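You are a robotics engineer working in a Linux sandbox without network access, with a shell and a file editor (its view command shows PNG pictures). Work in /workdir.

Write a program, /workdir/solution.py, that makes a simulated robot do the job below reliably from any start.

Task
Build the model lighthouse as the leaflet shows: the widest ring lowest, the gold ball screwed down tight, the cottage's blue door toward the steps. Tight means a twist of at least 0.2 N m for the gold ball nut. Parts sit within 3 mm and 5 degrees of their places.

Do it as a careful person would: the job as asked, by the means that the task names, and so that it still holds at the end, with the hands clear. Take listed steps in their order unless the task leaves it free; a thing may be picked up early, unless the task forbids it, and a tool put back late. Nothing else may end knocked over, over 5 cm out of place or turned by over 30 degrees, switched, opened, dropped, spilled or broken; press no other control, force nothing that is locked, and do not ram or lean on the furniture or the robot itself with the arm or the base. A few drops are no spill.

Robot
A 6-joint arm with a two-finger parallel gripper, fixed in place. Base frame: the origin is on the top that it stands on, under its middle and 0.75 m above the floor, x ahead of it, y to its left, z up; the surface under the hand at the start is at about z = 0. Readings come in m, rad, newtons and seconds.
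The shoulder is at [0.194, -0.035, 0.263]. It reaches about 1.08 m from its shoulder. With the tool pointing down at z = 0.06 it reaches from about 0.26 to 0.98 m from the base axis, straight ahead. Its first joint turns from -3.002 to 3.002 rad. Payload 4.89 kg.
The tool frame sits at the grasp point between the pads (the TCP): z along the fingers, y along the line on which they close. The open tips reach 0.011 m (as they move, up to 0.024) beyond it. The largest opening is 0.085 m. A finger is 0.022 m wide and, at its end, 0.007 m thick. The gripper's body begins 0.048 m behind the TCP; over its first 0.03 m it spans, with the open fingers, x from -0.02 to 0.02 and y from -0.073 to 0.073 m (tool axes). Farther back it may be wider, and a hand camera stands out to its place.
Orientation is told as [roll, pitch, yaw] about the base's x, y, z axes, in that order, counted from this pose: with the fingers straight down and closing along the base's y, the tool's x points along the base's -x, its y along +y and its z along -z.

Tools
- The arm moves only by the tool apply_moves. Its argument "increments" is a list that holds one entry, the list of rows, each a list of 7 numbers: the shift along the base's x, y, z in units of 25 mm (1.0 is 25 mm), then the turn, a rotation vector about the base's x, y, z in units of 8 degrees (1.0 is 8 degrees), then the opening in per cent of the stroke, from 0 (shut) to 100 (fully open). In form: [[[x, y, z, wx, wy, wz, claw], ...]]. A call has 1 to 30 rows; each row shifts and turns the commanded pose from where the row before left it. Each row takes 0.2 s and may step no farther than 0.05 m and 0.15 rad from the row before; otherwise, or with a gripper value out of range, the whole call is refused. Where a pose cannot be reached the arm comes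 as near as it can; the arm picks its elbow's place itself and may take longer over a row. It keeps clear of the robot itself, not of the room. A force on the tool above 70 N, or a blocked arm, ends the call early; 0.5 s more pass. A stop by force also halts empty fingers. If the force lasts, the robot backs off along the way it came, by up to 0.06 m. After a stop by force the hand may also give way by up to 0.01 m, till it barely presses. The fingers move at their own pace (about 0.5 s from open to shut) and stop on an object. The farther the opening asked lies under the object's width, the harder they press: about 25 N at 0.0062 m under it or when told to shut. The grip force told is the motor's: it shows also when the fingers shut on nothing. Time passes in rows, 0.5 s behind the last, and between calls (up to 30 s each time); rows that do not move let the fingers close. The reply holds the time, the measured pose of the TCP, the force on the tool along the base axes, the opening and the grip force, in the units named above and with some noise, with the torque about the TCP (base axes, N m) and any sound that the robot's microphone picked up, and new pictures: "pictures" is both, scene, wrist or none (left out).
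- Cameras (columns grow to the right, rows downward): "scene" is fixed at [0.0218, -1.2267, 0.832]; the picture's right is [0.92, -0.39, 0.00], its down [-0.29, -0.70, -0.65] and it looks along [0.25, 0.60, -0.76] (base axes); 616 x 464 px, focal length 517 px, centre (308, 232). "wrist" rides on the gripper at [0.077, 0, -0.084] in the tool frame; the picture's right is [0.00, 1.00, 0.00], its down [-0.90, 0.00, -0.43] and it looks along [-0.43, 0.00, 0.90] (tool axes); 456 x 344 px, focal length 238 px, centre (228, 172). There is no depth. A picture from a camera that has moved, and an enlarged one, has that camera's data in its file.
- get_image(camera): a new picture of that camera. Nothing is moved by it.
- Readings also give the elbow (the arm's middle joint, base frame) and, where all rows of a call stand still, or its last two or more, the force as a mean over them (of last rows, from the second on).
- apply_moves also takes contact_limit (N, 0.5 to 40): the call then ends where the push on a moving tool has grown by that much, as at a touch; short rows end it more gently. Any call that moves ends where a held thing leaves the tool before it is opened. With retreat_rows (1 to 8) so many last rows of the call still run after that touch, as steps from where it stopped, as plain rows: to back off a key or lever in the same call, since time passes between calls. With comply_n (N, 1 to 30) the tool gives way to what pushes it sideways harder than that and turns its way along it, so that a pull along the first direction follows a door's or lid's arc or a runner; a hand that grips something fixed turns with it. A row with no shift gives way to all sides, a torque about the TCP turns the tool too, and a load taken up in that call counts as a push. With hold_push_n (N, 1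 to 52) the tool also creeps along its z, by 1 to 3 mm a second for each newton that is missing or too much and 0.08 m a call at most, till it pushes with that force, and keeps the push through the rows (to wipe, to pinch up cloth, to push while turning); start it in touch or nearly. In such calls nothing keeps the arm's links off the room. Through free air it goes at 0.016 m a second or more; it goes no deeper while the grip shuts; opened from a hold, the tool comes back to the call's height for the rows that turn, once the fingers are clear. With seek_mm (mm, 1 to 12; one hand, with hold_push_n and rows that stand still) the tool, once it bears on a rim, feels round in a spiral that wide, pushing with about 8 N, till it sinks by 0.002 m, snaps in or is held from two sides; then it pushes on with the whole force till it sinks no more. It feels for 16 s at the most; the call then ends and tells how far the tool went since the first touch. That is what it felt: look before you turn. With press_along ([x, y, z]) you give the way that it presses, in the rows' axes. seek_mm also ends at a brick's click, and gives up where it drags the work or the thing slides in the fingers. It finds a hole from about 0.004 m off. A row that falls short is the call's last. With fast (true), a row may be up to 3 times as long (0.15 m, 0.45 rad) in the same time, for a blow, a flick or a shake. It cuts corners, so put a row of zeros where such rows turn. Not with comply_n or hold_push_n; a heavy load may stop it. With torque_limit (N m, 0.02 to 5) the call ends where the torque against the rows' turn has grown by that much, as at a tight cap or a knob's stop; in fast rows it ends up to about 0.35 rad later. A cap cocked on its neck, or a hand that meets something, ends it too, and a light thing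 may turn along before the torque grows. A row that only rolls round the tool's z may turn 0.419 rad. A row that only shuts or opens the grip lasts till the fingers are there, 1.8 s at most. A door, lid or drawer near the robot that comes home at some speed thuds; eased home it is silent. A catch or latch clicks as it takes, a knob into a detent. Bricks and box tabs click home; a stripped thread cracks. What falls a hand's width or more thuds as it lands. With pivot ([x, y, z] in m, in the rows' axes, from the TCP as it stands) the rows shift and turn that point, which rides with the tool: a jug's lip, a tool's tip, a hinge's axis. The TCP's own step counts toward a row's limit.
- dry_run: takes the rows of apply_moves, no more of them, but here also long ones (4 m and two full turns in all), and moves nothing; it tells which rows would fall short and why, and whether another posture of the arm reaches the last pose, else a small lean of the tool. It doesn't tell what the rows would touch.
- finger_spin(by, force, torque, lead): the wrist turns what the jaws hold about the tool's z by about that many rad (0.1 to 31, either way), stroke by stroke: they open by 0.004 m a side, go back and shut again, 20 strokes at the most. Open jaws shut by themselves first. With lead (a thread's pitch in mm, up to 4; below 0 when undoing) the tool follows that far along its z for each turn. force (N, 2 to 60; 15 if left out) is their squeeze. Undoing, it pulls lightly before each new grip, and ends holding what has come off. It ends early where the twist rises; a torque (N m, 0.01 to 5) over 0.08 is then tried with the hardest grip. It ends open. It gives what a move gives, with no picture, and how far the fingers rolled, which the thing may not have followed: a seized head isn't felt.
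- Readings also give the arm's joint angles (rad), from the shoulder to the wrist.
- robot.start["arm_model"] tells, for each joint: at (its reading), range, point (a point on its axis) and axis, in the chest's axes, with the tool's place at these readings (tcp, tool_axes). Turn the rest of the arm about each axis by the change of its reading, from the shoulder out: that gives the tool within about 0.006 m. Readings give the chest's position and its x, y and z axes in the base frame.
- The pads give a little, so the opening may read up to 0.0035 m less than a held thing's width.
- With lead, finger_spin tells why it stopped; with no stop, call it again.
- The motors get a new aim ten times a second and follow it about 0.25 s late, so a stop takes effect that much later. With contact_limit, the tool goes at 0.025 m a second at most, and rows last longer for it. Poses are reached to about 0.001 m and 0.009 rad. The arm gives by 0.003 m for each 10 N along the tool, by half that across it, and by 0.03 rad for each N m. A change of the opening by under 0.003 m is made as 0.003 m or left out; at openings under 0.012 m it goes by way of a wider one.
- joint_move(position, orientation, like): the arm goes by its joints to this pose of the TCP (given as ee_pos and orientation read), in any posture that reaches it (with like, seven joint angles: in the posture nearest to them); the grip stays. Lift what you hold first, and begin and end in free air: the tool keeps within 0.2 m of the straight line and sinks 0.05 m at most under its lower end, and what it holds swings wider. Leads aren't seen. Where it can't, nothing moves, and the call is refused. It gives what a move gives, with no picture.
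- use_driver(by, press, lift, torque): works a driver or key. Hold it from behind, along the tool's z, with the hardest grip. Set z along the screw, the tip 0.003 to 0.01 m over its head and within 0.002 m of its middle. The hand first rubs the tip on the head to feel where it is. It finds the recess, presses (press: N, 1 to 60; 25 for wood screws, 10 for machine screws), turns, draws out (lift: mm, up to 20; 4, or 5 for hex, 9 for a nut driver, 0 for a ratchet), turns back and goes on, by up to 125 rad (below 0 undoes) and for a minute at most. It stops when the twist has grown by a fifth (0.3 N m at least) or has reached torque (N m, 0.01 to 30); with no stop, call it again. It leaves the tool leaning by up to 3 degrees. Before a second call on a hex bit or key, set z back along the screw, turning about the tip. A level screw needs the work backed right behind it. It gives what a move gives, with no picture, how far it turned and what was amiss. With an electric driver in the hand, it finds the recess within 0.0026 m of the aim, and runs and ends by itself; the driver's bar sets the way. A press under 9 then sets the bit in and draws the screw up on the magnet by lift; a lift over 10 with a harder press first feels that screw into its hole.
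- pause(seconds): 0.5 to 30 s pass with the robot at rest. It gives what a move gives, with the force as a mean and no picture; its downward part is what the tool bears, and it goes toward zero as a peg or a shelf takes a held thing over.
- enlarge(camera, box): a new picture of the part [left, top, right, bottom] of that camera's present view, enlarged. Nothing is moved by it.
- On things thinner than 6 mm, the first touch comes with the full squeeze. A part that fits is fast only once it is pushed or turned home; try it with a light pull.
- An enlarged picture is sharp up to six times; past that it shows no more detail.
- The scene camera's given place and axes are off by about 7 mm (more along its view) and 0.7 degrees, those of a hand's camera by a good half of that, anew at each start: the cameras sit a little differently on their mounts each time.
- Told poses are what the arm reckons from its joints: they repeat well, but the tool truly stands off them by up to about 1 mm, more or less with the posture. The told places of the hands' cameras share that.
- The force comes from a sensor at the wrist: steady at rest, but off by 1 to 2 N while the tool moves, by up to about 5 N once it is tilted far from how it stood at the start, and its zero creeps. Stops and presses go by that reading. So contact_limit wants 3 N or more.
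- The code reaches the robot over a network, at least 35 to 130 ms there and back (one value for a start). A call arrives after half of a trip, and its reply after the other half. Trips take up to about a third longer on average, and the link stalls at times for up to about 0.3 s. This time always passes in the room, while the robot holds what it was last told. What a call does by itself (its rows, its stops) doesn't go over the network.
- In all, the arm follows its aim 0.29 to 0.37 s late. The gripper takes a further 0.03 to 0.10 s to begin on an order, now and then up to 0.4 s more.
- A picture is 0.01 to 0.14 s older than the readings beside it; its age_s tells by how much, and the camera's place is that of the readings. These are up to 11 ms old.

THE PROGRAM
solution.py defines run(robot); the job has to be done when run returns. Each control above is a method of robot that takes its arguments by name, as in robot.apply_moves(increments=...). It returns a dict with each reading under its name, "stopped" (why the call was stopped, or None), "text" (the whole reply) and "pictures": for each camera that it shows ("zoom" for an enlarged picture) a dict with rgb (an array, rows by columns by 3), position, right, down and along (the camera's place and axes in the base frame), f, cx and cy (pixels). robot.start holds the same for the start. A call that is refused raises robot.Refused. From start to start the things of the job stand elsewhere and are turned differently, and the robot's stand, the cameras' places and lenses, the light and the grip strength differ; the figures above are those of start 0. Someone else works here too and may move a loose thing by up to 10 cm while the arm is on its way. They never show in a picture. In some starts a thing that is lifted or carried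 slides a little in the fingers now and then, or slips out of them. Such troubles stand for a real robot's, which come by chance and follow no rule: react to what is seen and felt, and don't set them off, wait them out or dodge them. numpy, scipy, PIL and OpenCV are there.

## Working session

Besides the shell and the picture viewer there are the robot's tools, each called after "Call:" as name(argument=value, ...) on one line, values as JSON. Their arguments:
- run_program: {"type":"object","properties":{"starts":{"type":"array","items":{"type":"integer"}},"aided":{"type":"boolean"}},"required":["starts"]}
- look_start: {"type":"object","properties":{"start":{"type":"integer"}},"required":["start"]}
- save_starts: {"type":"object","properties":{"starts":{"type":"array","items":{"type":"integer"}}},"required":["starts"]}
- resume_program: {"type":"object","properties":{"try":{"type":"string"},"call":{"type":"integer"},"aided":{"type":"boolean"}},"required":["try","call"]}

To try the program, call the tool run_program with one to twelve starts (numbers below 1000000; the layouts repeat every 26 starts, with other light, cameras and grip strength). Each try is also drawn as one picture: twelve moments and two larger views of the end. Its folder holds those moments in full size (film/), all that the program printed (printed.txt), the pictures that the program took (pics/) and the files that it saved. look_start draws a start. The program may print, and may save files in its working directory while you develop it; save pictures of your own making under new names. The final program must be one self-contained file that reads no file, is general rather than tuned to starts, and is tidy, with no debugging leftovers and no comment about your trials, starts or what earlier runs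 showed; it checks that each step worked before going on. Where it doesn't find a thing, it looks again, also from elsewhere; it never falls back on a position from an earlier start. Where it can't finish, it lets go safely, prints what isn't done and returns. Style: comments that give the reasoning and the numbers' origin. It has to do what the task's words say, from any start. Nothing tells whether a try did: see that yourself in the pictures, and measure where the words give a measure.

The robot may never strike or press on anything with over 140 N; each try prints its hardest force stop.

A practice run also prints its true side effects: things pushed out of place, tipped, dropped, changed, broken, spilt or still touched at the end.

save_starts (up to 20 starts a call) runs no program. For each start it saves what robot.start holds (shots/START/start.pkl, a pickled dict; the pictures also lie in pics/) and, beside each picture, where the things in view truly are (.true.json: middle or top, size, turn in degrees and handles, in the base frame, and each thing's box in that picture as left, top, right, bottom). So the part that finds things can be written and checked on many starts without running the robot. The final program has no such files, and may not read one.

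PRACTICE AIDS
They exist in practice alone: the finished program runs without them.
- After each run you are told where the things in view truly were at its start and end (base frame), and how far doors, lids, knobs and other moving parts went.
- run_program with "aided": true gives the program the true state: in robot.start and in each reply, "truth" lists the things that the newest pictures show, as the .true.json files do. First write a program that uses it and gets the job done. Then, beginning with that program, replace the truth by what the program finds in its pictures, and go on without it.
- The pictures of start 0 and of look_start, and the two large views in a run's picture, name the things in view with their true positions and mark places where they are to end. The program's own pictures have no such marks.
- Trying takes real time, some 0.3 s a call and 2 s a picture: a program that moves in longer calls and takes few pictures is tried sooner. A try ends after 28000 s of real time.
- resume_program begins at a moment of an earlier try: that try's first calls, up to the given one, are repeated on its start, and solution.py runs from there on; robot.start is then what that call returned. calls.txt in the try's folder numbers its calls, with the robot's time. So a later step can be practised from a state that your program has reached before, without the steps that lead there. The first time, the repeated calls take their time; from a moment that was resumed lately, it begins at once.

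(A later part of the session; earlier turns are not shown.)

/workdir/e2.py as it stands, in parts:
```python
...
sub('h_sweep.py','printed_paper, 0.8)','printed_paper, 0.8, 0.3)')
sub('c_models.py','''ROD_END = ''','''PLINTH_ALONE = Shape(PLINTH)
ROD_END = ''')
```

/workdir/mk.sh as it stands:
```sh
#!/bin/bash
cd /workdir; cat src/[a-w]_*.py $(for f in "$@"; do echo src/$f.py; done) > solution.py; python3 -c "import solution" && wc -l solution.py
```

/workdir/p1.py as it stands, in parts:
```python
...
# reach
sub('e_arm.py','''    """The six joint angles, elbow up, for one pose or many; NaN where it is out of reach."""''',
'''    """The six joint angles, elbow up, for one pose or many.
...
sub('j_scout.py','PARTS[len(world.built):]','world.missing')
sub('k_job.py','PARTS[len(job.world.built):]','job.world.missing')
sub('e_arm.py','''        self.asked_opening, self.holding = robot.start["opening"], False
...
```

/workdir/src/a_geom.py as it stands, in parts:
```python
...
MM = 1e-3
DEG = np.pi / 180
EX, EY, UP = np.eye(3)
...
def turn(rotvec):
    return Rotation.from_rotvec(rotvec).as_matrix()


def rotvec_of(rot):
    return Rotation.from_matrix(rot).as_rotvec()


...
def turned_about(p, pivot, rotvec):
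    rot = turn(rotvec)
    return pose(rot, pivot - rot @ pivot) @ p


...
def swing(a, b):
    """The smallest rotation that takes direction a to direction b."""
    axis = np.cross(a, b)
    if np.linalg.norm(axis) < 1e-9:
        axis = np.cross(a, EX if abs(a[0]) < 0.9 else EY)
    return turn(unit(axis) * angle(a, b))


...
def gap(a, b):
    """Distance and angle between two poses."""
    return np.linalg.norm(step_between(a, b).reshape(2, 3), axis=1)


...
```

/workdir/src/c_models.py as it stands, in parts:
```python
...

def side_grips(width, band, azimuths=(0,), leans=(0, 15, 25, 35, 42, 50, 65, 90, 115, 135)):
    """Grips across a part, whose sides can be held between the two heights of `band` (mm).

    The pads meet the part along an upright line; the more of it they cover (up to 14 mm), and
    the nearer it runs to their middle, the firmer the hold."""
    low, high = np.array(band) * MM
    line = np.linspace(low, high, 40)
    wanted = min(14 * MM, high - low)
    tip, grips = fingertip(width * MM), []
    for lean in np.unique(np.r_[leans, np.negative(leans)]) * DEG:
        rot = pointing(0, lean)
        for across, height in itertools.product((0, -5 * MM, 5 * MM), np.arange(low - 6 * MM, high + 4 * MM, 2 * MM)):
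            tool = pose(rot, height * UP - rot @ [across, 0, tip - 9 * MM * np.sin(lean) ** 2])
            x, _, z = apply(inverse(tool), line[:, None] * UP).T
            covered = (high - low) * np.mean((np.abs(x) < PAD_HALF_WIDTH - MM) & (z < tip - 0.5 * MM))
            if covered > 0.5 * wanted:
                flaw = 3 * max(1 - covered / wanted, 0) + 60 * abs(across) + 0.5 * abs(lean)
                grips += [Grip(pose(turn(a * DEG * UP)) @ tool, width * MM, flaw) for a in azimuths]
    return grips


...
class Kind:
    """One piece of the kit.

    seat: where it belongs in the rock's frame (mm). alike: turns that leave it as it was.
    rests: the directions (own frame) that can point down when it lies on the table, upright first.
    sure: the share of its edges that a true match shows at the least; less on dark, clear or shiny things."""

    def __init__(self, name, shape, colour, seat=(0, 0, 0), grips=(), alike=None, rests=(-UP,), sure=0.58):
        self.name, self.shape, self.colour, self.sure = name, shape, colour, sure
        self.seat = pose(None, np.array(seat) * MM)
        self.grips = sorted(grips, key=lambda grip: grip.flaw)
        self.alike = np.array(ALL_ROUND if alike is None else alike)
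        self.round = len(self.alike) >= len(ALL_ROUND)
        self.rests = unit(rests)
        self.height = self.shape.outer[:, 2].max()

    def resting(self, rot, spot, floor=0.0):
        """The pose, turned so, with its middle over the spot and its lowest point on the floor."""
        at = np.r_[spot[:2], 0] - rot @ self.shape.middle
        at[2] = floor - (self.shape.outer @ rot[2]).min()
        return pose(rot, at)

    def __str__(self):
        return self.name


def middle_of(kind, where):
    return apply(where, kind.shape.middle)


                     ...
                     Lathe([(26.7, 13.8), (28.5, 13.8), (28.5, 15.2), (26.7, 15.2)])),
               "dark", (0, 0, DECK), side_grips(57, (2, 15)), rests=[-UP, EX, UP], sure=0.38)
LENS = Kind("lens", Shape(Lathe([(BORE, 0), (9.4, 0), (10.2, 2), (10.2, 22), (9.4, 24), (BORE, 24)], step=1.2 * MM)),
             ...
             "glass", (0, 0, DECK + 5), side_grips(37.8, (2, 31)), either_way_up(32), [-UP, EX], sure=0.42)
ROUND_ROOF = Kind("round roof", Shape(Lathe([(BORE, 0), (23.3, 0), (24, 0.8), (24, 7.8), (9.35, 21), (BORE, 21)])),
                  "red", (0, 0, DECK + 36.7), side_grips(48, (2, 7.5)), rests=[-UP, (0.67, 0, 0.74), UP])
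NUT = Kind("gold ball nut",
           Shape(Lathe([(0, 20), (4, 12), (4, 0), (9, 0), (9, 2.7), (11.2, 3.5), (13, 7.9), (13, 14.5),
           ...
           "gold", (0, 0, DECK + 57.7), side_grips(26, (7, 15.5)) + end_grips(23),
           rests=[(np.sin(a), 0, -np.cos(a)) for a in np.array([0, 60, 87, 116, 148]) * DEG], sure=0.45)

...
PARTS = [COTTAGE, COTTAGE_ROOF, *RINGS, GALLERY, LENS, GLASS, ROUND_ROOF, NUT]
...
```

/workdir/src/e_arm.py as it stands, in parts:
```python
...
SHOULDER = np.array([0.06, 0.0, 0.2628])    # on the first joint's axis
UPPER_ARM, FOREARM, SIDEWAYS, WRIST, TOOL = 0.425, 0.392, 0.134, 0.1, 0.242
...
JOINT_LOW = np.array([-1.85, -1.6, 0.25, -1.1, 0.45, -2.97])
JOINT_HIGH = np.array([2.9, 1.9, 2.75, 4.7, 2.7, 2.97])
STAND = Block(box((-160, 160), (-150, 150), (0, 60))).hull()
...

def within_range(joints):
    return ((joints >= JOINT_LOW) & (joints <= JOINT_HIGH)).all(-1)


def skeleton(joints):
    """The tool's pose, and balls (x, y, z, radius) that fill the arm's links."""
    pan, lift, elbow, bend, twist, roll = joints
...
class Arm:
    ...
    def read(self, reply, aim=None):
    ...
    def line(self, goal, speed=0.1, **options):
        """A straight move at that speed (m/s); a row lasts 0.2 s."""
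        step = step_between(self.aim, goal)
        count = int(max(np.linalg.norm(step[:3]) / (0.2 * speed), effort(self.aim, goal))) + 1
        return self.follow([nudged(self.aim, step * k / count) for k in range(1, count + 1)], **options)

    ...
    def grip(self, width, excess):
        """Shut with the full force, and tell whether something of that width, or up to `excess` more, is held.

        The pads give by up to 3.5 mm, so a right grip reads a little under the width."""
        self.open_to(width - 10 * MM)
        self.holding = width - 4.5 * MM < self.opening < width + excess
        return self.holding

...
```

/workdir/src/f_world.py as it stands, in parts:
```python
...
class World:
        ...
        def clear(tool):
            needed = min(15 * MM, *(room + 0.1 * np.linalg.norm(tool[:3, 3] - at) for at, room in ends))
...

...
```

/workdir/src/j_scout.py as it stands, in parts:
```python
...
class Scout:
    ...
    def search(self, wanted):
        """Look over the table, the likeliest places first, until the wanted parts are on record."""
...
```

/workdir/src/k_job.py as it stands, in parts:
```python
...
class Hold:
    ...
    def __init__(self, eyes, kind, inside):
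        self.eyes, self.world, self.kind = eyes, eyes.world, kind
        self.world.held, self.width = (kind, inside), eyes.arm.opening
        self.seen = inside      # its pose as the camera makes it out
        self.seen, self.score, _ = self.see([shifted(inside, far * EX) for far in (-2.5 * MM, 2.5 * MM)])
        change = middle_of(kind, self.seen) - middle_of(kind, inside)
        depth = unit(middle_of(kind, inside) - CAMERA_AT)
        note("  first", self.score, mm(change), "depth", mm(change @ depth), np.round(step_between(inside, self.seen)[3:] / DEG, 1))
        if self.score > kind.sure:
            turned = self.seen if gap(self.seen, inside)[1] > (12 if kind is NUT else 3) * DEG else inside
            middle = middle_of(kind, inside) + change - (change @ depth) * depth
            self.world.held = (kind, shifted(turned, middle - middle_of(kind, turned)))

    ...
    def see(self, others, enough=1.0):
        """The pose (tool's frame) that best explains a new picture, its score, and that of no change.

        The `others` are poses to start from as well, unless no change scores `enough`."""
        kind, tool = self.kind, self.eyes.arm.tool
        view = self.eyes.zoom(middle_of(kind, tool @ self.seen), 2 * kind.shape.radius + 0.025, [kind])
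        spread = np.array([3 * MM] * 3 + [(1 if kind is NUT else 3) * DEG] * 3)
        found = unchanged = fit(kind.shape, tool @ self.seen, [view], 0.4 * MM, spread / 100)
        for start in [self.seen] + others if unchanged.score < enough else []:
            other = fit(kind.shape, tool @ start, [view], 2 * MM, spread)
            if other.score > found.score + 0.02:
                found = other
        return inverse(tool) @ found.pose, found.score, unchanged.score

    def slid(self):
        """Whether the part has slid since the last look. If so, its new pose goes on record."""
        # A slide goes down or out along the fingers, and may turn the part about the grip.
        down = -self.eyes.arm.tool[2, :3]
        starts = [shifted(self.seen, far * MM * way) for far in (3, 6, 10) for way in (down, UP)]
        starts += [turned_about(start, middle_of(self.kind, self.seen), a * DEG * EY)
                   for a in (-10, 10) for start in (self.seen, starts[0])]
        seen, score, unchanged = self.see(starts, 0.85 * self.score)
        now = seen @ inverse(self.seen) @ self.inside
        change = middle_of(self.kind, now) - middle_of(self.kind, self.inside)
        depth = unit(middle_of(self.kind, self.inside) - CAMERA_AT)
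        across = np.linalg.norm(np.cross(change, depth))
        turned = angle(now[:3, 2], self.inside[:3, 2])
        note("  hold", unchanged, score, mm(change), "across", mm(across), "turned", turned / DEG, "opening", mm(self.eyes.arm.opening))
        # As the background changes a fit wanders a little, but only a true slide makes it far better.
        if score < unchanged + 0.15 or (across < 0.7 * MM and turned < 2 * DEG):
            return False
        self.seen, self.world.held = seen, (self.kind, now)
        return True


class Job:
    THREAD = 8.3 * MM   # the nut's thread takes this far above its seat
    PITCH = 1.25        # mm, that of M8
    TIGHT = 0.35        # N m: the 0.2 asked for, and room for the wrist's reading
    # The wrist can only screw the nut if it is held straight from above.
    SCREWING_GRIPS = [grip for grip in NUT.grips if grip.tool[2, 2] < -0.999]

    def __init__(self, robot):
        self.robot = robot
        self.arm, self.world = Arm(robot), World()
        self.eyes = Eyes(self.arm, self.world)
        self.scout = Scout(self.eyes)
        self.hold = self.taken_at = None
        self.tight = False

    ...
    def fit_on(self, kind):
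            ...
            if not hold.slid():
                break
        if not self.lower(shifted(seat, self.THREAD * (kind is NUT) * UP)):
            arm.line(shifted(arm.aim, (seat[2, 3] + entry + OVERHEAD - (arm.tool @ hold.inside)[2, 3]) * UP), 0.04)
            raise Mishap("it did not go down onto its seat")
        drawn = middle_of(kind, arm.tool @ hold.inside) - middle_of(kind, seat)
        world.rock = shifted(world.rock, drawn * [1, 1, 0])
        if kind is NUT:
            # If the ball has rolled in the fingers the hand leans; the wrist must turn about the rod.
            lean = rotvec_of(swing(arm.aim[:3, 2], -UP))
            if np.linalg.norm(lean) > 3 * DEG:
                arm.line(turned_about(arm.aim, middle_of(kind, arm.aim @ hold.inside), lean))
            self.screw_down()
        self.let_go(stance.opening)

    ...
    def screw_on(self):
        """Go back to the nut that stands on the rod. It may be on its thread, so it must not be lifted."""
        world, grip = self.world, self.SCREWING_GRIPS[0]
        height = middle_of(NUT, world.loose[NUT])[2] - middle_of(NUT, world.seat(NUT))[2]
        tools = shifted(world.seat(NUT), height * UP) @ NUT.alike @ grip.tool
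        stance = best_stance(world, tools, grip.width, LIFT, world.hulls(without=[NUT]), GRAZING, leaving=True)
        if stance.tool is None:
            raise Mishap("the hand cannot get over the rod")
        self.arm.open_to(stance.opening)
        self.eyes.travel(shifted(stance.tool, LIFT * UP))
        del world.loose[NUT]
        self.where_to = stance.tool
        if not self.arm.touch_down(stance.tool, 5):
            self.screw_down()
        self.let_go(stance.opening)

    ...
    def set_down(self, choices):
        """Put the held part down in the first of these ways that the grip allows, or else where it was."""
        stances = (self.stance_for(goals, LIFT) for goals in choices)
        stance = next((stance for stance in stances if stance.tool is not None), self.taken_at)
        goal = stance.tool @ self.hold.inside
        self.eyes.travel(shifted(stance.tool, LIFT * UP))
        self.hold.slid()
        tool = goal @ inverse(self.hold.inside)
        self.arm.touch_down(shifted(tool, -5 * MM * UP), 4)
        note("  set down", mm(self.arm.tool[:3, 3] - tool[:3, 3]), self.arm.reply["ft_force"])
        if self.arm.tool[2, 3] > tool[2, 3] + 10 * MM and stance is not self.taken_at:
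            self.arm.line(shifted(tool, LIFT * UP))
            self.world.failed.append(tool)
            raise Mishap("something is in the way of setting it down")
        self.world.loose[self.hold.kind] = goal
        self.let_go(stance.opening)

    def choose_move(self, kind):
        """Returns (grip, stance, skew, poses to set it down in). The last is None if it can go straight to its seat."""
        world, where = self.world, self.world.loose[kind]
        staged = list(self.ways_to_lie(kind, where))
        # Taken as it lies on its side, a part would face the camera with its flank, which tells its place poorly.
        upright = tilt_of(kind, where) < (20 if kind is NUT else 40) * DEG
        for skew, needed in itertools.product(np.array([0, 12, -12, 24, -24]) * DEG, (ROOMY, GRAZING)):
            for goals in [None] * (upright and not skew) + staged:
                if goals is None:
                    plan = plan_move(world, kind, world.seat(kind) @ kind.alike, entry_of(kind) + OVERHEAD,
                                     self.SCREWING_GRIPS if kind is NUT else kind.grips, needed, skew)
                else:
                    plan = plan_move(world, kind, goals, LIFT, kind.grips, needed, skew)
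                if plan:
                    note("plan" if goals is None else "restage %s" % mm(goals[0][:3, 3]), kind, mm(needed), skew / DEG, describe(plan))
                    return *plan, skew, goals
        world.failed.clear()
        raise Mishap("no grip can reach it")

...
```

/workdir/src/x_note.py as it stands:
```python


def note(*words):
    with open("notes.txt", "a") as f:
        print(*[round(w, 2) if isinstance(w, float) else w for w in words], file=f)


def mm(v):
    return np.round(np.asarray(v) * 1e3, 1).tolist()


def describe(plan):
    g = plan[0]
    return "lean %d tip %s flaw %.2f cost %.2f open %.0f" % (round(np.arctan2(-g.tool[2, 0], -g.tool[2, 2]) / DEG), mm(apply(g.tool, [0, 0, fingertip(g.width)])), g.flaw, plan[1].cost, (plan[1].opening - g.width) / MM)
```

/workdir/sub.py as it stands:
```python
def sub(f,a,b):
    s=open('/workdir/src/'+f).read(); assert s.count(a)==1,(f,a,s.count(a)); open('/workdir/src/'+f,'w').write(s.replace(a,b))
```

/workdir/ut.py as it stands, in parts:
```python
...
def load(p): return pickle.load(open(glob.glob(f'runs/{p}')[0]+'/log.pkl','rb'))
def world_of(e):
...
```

View /workdir/v/a.png

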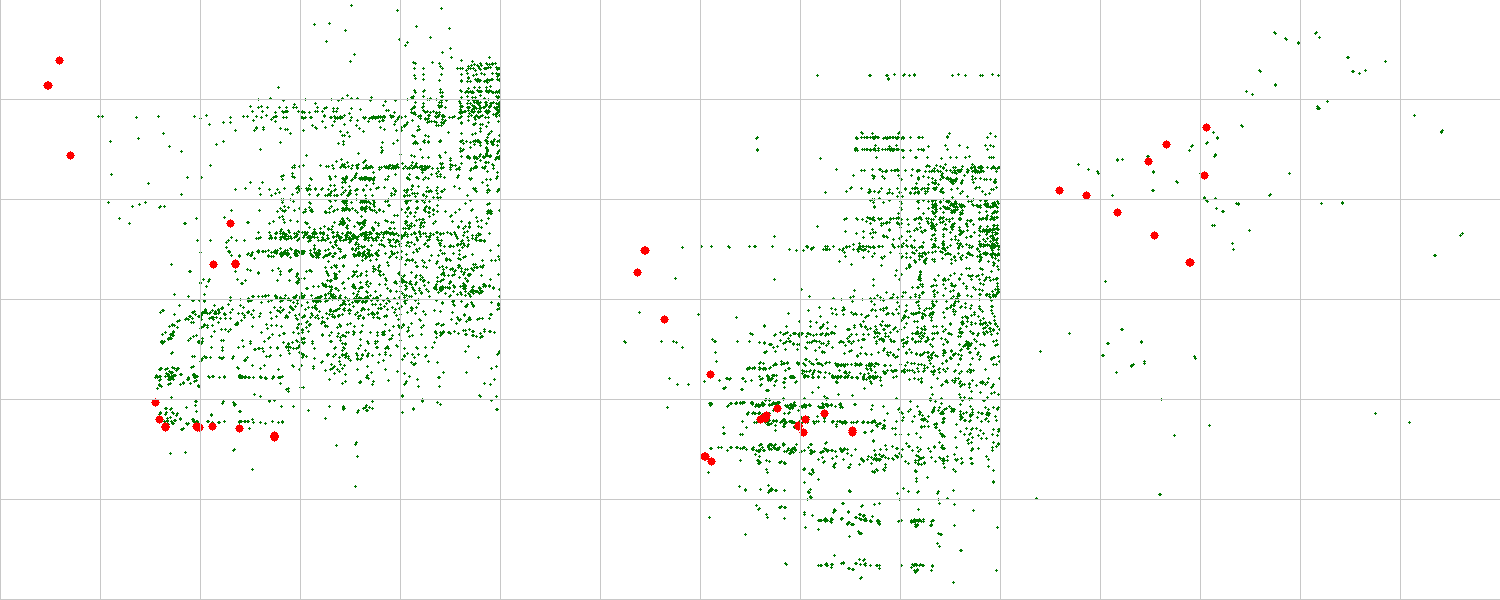

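```bash
cd /workdir && python3 - <<'E'
from sub import sub
sub('e_arm.py','JOINT_HIGH = np.array([2.9, 1.9, 2.75, 4.7, 2.7, 2.97])','JOINT_HIGH = np.array([2.9, 1.9, 2.7, 4.7, 2.7, 2.97])')
sub('e_arm.py','''def within_range(joints):
    return ((joints >= JOINT_LOW) & (joints <= JOINT_HIGH)).all(-1)
''','''def within_range(joints):
    """Also heeds the room that the robot keeps over its stand: 0.174 m for the forearm's end, out to 0.3 m."""
    upper, fore = joints[..., 1], joints[..., 1] + joints[..., 2]
    reach, rise = (UPPER_ARM * part(upper) + FOREARM * part(fore) for part in (np.sin, np.cos))
    return ((joints >= JOINT_LOW) & (joints <= JOINT_HIGH)).all(-1) & ((reach > 0.3) | (SHOULDER[2] + rise > 0.174))
''')
sub('c_models.py','''    sure: the share of its edges that a true match shows at the least; less on dark, clear or shiny things."""

    def __init__(self, name, shape, colour, seat=(0, 0, 0), grips=(), alike=None, rests=(-UP,), sure=0.58):
''','''    sure: the share of its edges that a true match shows at the least; less on dark, clear or shiny things.
    square: whether it has to be held straight from above while it is fitted."""

    def __init__(self, name, shape, colour, seat=(0, 0, 0), grips=(), alike=None, rests=(-UP,), sure=0.58,
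                 square=False):
''')
sub('c_models.py','''        self.alike = np.array(ALL''','''        self.fitting_grips = [grip for grip in self.grips if not square or grip.tool[2, 2] < -0.999]
        self.alike = np.array(ALL''')
sub('c_models.py','''ROUND_ROOF = Kind(''','''# Held aslant by its low rim, the round roof would roll in the fingers as it meets the rod.
ROUND_ROOF = Kind(''')
sub('c_models.py','''rests=[-UP, (0.67, 0, 0.74), UP])
NUT =''','''rests=[-UP, (0.67, 0, 0.74), UP], square=True)
# The wrist can only screw the nut if it turns about the nut's axis.
NUT =''')
sub('c_models.py','''* DEG], sure=0.45)''','''* DEG],
           sure=0.45, square=True)''')
sub('k_job.py','''    # The wrist can only screw the nut if it is held straight from above.
    SCREWING_GRIPS = [grip for grip in NUT.grips if grip.tool[2, 2] < -0.999]
''','')
sub('k_job.py','self.SCREWING_GRIPS[0]','NUT.fitting_grips[0]')
sub('k_job.py','self.SCREWING_GRIPS if kind is NUT else kind.grips','kind.fitting_grips')
sub('k_job.py','''            turned = self.seen if gap(self.seen, inside)[1] > (12 if kind is NUT else 3) * DEG else inside
''','''            turned = self.seen if gap(self.seen, inside)[1] > 3 * DEG else inside
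''')
sub('k_job.py','''        spread = np.array([3 * MM] * 3 + [(1 if kind is NUT else 3) * DEG] * 3)
''','''        spread = np.array([3 * MM] * 3 + [self.turning] * 3)
''')
sub('k_job.py','''        self.seen = inside      # its pose as the camera makes it out
''','''        self.seen = inside      # its pose as the camera makes it out
        # How far it is expected to turn. From the hand the ball looks much the same however it is turned.
        self.turning = (0.01 if kind is NUT else 3) * DEG
''')
sub('k_job.py','''        starts += [turned_about(start, middle_of(self.kind, self.seen), a * DEG * EY)
                   for a in (-10, 10) for start in (self.seen, starts[0])]
''','''        starts += [turned_about(start, middle_of(self.kind, self.seen), times * self.turning * EY)
                   for times in (-3.3, 3.3) for start in (self.seen, starts[0])]
''')
sub('k_job.py','''            # If the ball has rolled in the fingers the hand leans; the wrist must turn about the rod.
            lean = rotvec_of(swing(arm.aim[:3, 2], -UP))
            if np.linalg.norm(lean) > 3 * DEG:
                arm.line(turned_about(arm.aim, middle_of(kind, arm.aim @ hold.inside), lean))
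''','')
sub('k_job.py','''        if self.arm.tool[2, 3] > tool[2, 3] + 10 * MM and stance is not self.taken_at:
''','''        # A part that has rolled in the fingers unseen may reach lower than it seems to, by 0.6 of its radius.
        if self.arm.tool[2, 3] > tool[2, 3] + 0.6 * self.hold.kind.shape.radius and stance is not self.taken_at:
''')
E
./mk.sh x_note y_dev
cat > w8.py <<'E'
exec(open('bl.py').read())
exec(open('src/x_note.py').read())
OUT=[]
def note(*w): OUT.append(' '.join(map(str,w)))
import re
done=set()
for run in sorted(glob.glob('runs/02[01]_start*'),reverse=True)[int(sys.argv[1])::2]:
    L=load(run[5:]); txt=open(run+'/notes.txt').read()
    for k in PARTS:
        es=[e for e in L['log'] if e['kind']==k.name and e['stack'][1]=='take']
        if not es: continue
        old=re.search(r'^(plan|restage \S+ \S+ \S+) %s (\S+ \S+ lean \S+)'%k.name,txt,re.M)
        W=world_of(es[0]); J=Job.__new__(Job); J.world=W; OUT.clear()
        try: J.choose_move(k); new=re.search(r'^(plan|restage \S+ \S+ \S+) %s (\S+ \S+ lean \S+)'%k.name,OUT[0])
        except Mishap as m: print(run,k,m,'OLD',old[0]); continue
        if new[1][:4]!=old[1][:4] or new[2]!=old[2]: print(run[5:],int(run.split('start')[1])%26,'OLD',old[0],'NEW',OUT[0])
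print('done')
E
(OMP_NUM_THREADS=1 timeout 560 python3 -u w8.py 0 > v/p0.txt 2>&1 &  OMP_NUM_THREADS=1 timeout 560 python3 -u w8.py 1 > v/p1.txt 2>&1; wait); cat v/p0.txt v/p1.txt | cut -c1-260
```

```text
2368 solution.py
021_start63 11 OLD plan round roof 0.9 0.0 lean 50 NEW plan round roof 0.9 0.0 lean 0 tip [-5.0, 0.0, 2.0] flaw 0.60 cost 1.15 open 12
021_start138 8 OLD plan round roof 0.9 0.0 lean 50 NEW restage [284.7, -491.0, 0.0] round roof 0.9 0.0 lean 15 tip [5.0, 0.0, 4.7] flaw 1.48 cost 0.43 open 12
020_start63 11 OLD plan round roof 0.9 0.0 lean 50 NEW restage [372.6, -364.3, 8.0] round roof 0.9 0.0 lean 15 tip [5.0, 0.0, 4.7] flaw 1.48 cost 0.12 open 12
020_start59 7 OLD plan widest white ring 0.9 0.0 lean 35 NEW plan widest white ring 0.9 0.0 lean -50 tip [-4.0, 0.0, 12.6] flaw 0.44 cost 0.11 open 12
020_start59 7 OLD plan gallery 0.9 0.0 lean 42 NEW plan gallery 0.9 0.0 lean -65 tip [-6.7, 0.0, 10.9] flaw 0.79 cost 0.24 open 12
020_start125 21 OLD plan widest white ring 0.9 0.0 lean 35 NEW plan widest white ring 0.9 0.0 lean -50 tip [-4.0, 0.0, 14.6] flaw 0.44 cost 0.04 open 12
020_start125 21 OLD plan gallery 0.9 0.0 lean 42 NEW plan gallery 0.9 0.0 lean 15 tip [0.2, 0.0, 5.4] flaw 1.03 cost 0.01 open 12
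done
021_start153 23 OLD plan wide red ring 0.9 0.0 lean 35 NEW plan wide red ring 0.9 0.0 lean -50 tip [-4.0, 0.0, 14.6] flaw 0.44 cost 0.02 open 12
021_start139 9 OLD plan widest white ring 0.9 0.0 lean 35 NEW plan widest white ring 0.9 0.0 lean -50 tip [-4.0, 0.0, 12.6] flaw 0.44 cost 0.10 open 12
021_start132 2 OLD plan widest white ring 0.9 0.0 lean 35 NEW plan widest white ring 0.9 0.0 lean -50 tip [-4.0, 0.0, 12.6] flaw 0.44 cost 0.10 open 12
020_start74 22 OLD plan widest white ring 0.9 0.0 lean 35 NEW plan widest white ring 0.9 0.0 lean -50 tip [-4.0, 0.0, 12.6] flaw 0.44 cost 0.04 open 12
020_start64 12 OLD plan round roof 0.9 0.0 lean 25 NEW restage [231.1, -469.8, 0.0] round roof 0.9 0.0 lean -15 tip [-5.0, 0.0, 4.7] flaw 1.48 cost 0.32 open 12
done
```

```bash
cd /workdir && python3 - <<'E'
from sub import sub
sub('c_models.py','''def side_grips(width, band, azimuths=(0,), leans=(0, 15, 25, 35, 42, 50, 65, 90, 115, 135)):''','''def side_grips(width, band, azimuths=(0,), leans=(0, 15, 25, 35, 42, 50, 65, 90, 115, 135), aslant=0.5):''')
sub('c_models.py','''the nearer it runs to their middle, the firmer the hold."""''','''the nearer it runs to their middle, the firmer the hold. `aslant` is the flaw of a radian of lean."""''')
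sub('c_models.py','''+ 0.5 * abs(lean)''','''+ aslant * abs(lean)''')
sub('c_models.py','''side_grips(57, (2, 15)), rests''','''side_grips(57, (2, 15), aslant=2), rests''')
E
./mk.sh x_note y_dev
sed -i 's/for k in PARTS:/for k in [GALLERY]:/; s/if new\[1\]\[:4\]!=old\[1\]\[:4\] or new\[2\]!=old\[2\]: print/print/' w8.py
(OMP_NUM_THREADS=1 timeout 560 python3 -u w8.py 0 > v/p0.txt 2>&1 &  OMP_NUM_THREADS=1 timeout 560 python3 -u w8.py 1 > v/p1.txt 2>&1; wait); cat v/p0.txt v/p1.txt | cut -c1-260
```

```text
2368 solution.py
021_start63 11 OLD plan gallery 0.9 0.0 lean -42 NEW plan gallery 0.9 0.0 lean 0 tip [0.0, 0.0, 6.0] flaw 1.05 cost 0.01 open 12
021_start155 25 OLD plan gallery 0.9 0.0 lean -25 NEW plan gallery 0.9 0.0 lean -25 tip [-0.7, 0.0, 2.5] flaw 1.10 cost 0.15 open 12
021_start146 16 OLD plan gallery 0.9 0.0 lean -42 NEW plan gallery 0.9 0.0 lean 0 tip [0.0, 0.0, 6.0] flaw 1.05 cost 0.01 open 12
021_start144 14 OLD plan gallery 0.9 0.0 lean 15 NEW plan gallery 0.9 0.0 lean 0 tip [0.0, 0.0, 6.0] flaw 1.05 cost 0.01 open 12
021_start138 8 OLD plan gallery 0.9 0.0 lean 15 NEW plan gallery 0.9 0.0 lean 0 tip [0.0, 0.0, 6.0] flaw 1.05 cost 0.01 open 12
021_start135 5 OLD plan gallery 0.9 0.0 lean -42 NEW plan gallery 0.9 0.0 lean 0 tip [0.0, 0.0, 6.0] flaw 1.05 cost 0.01 open 12
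020_start76 24 OLD plan gallery 0.9 0.0 lean -42 NEW plan gallery 0.9 0.0 lean 0 tip [0.0, 0.0, 6.0] flaw 1.05 cost 0.01 open 12
020_start71 19 OLD plan gallery 0.9 0.0 lean -50 NEW plan gallery 0.9 0.0 lean 0 tip [0.0, 0.0, 6.0] flaw 1.05 cost 0.02 open 12
020_start69 17 OLD plan gallery 0.9 0.0 lean 15 NEW plan gallery 0.9 0.0 lean 0 tip [0.0, 0.0, 6.0] flaw 1.05 cost 0.01 open 12
020_start63 11 OLD plan gallery 0.9 0.0 lean -42 NEW plan gallery 0.9 0.0 lean 0 tip [0.0, 0.0, 6.0] flaw 1.05 cost 0.01 open 12
020_start59 7 OLD plan gallery 0.9 0.0 lean 42 NEW plan gallery 0.9 0.0 lean 0 tip [0.0, 0.0, 6.0] flaw 1.05 cost 0.01 open 12
020_start125 21 OLD plan gallery 0.9 0.0 lean 42 NEW plan gallery 0.9 0.0 lean 0 tip [0.0, 0.0, 6.0] flaw 1.05 cost 0.01 open 12
done
021_start56 4 OLD plan gallery 0.9 0.0 lean -42 NEW plan gallery 0.9 0.0 lean 0 tip [0.0, 0.0, 6.0] flaw 1.05 cost 0.01 open 12
021_start153 23 OLD plan gallery 0.9 0.0 lean -42 NEW plan gallery 0.9 0.0 lean 0 tip [0.0, 0.0, 6.0] flaw 1.05 cost 0.01 open 12
021_start145 15 OLD plan gallery 0.9 0.0 lean -50 NEW plan gallery 0.9 0.0 lean 0 tip [0.0, 0.0, 6.0] flaw 1.05 cost 0.01 open 12
021_start139 9 OLD plan gallery 0.9 0.0 lean 15 NEW plan gallery 0.9 0.0 lean 0 tip [0.0, 0.0, 6.0] flaw 1.05 cost 0.01 open 12
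021_start136 6 OLD plan gallery 0.9 0.0 lean -65 NEW plan gallery 0.9 0.0 lean 0 tip [0.0, 0.0, 6.0] flaw 1.05 cost 0.01 open 12
021_start132 2 OLD plan gallery 0.9 0.0 lean 15 NEW plan gallery 0.9 0.0 lean 0 tip [0.0, 0.0, 6.0] flaw 1.05 cost 0.01 open 12
020_start74 22 OLD plan gallery 0.9 0.0 lean -42 NEW plan gallery 0.9 0.0 lean 0 tip [0.0, 0.0, 6.0] flaw 1.05 cost 0.01 open 12
020_start70 18 OLD restage [512.3, 8.5, 36.5] gallery 0.9 0.0 lean -135 NEW restage [512.3, 8.5, 36.5] gallery 0.9 0.0 lean -135 tip [-6.7, 0.0, 7.6] flaw 5.39 cost 0.26 open 12
020_start64 12 OLD plan gallery 0.9 0.0 lean 15 NEW plan gallery 0.9 0.0 lean 0 tip [0.0, 0.0, 6.0] flaw 1.05 cost 0.01 open 12
020_start62 10 OLD plan gallery 0.9 0.0 lean -50 NEW plan gallery 0.9 0.0 lean 0 tip [0.0, 0.0, 6.0] flaw 1.05 cost 0.01 open 12
020_start56 4 OLD plan gallery 0.9 0.0 lean -42 NEW plan gallery 0.9 0.0 lean 0 tip [0.0, 0.0, 6.0] flaw 1.05 cost 0.01 open 12
020_start107 3 OLD plan gallery 0.9 0.0 lean -50 NEW plan gallery 0.9 0.0 lean 0 tip [0.0, 0.0, 6.0] flaw 1.05 cost 0.02 open 12
done
```

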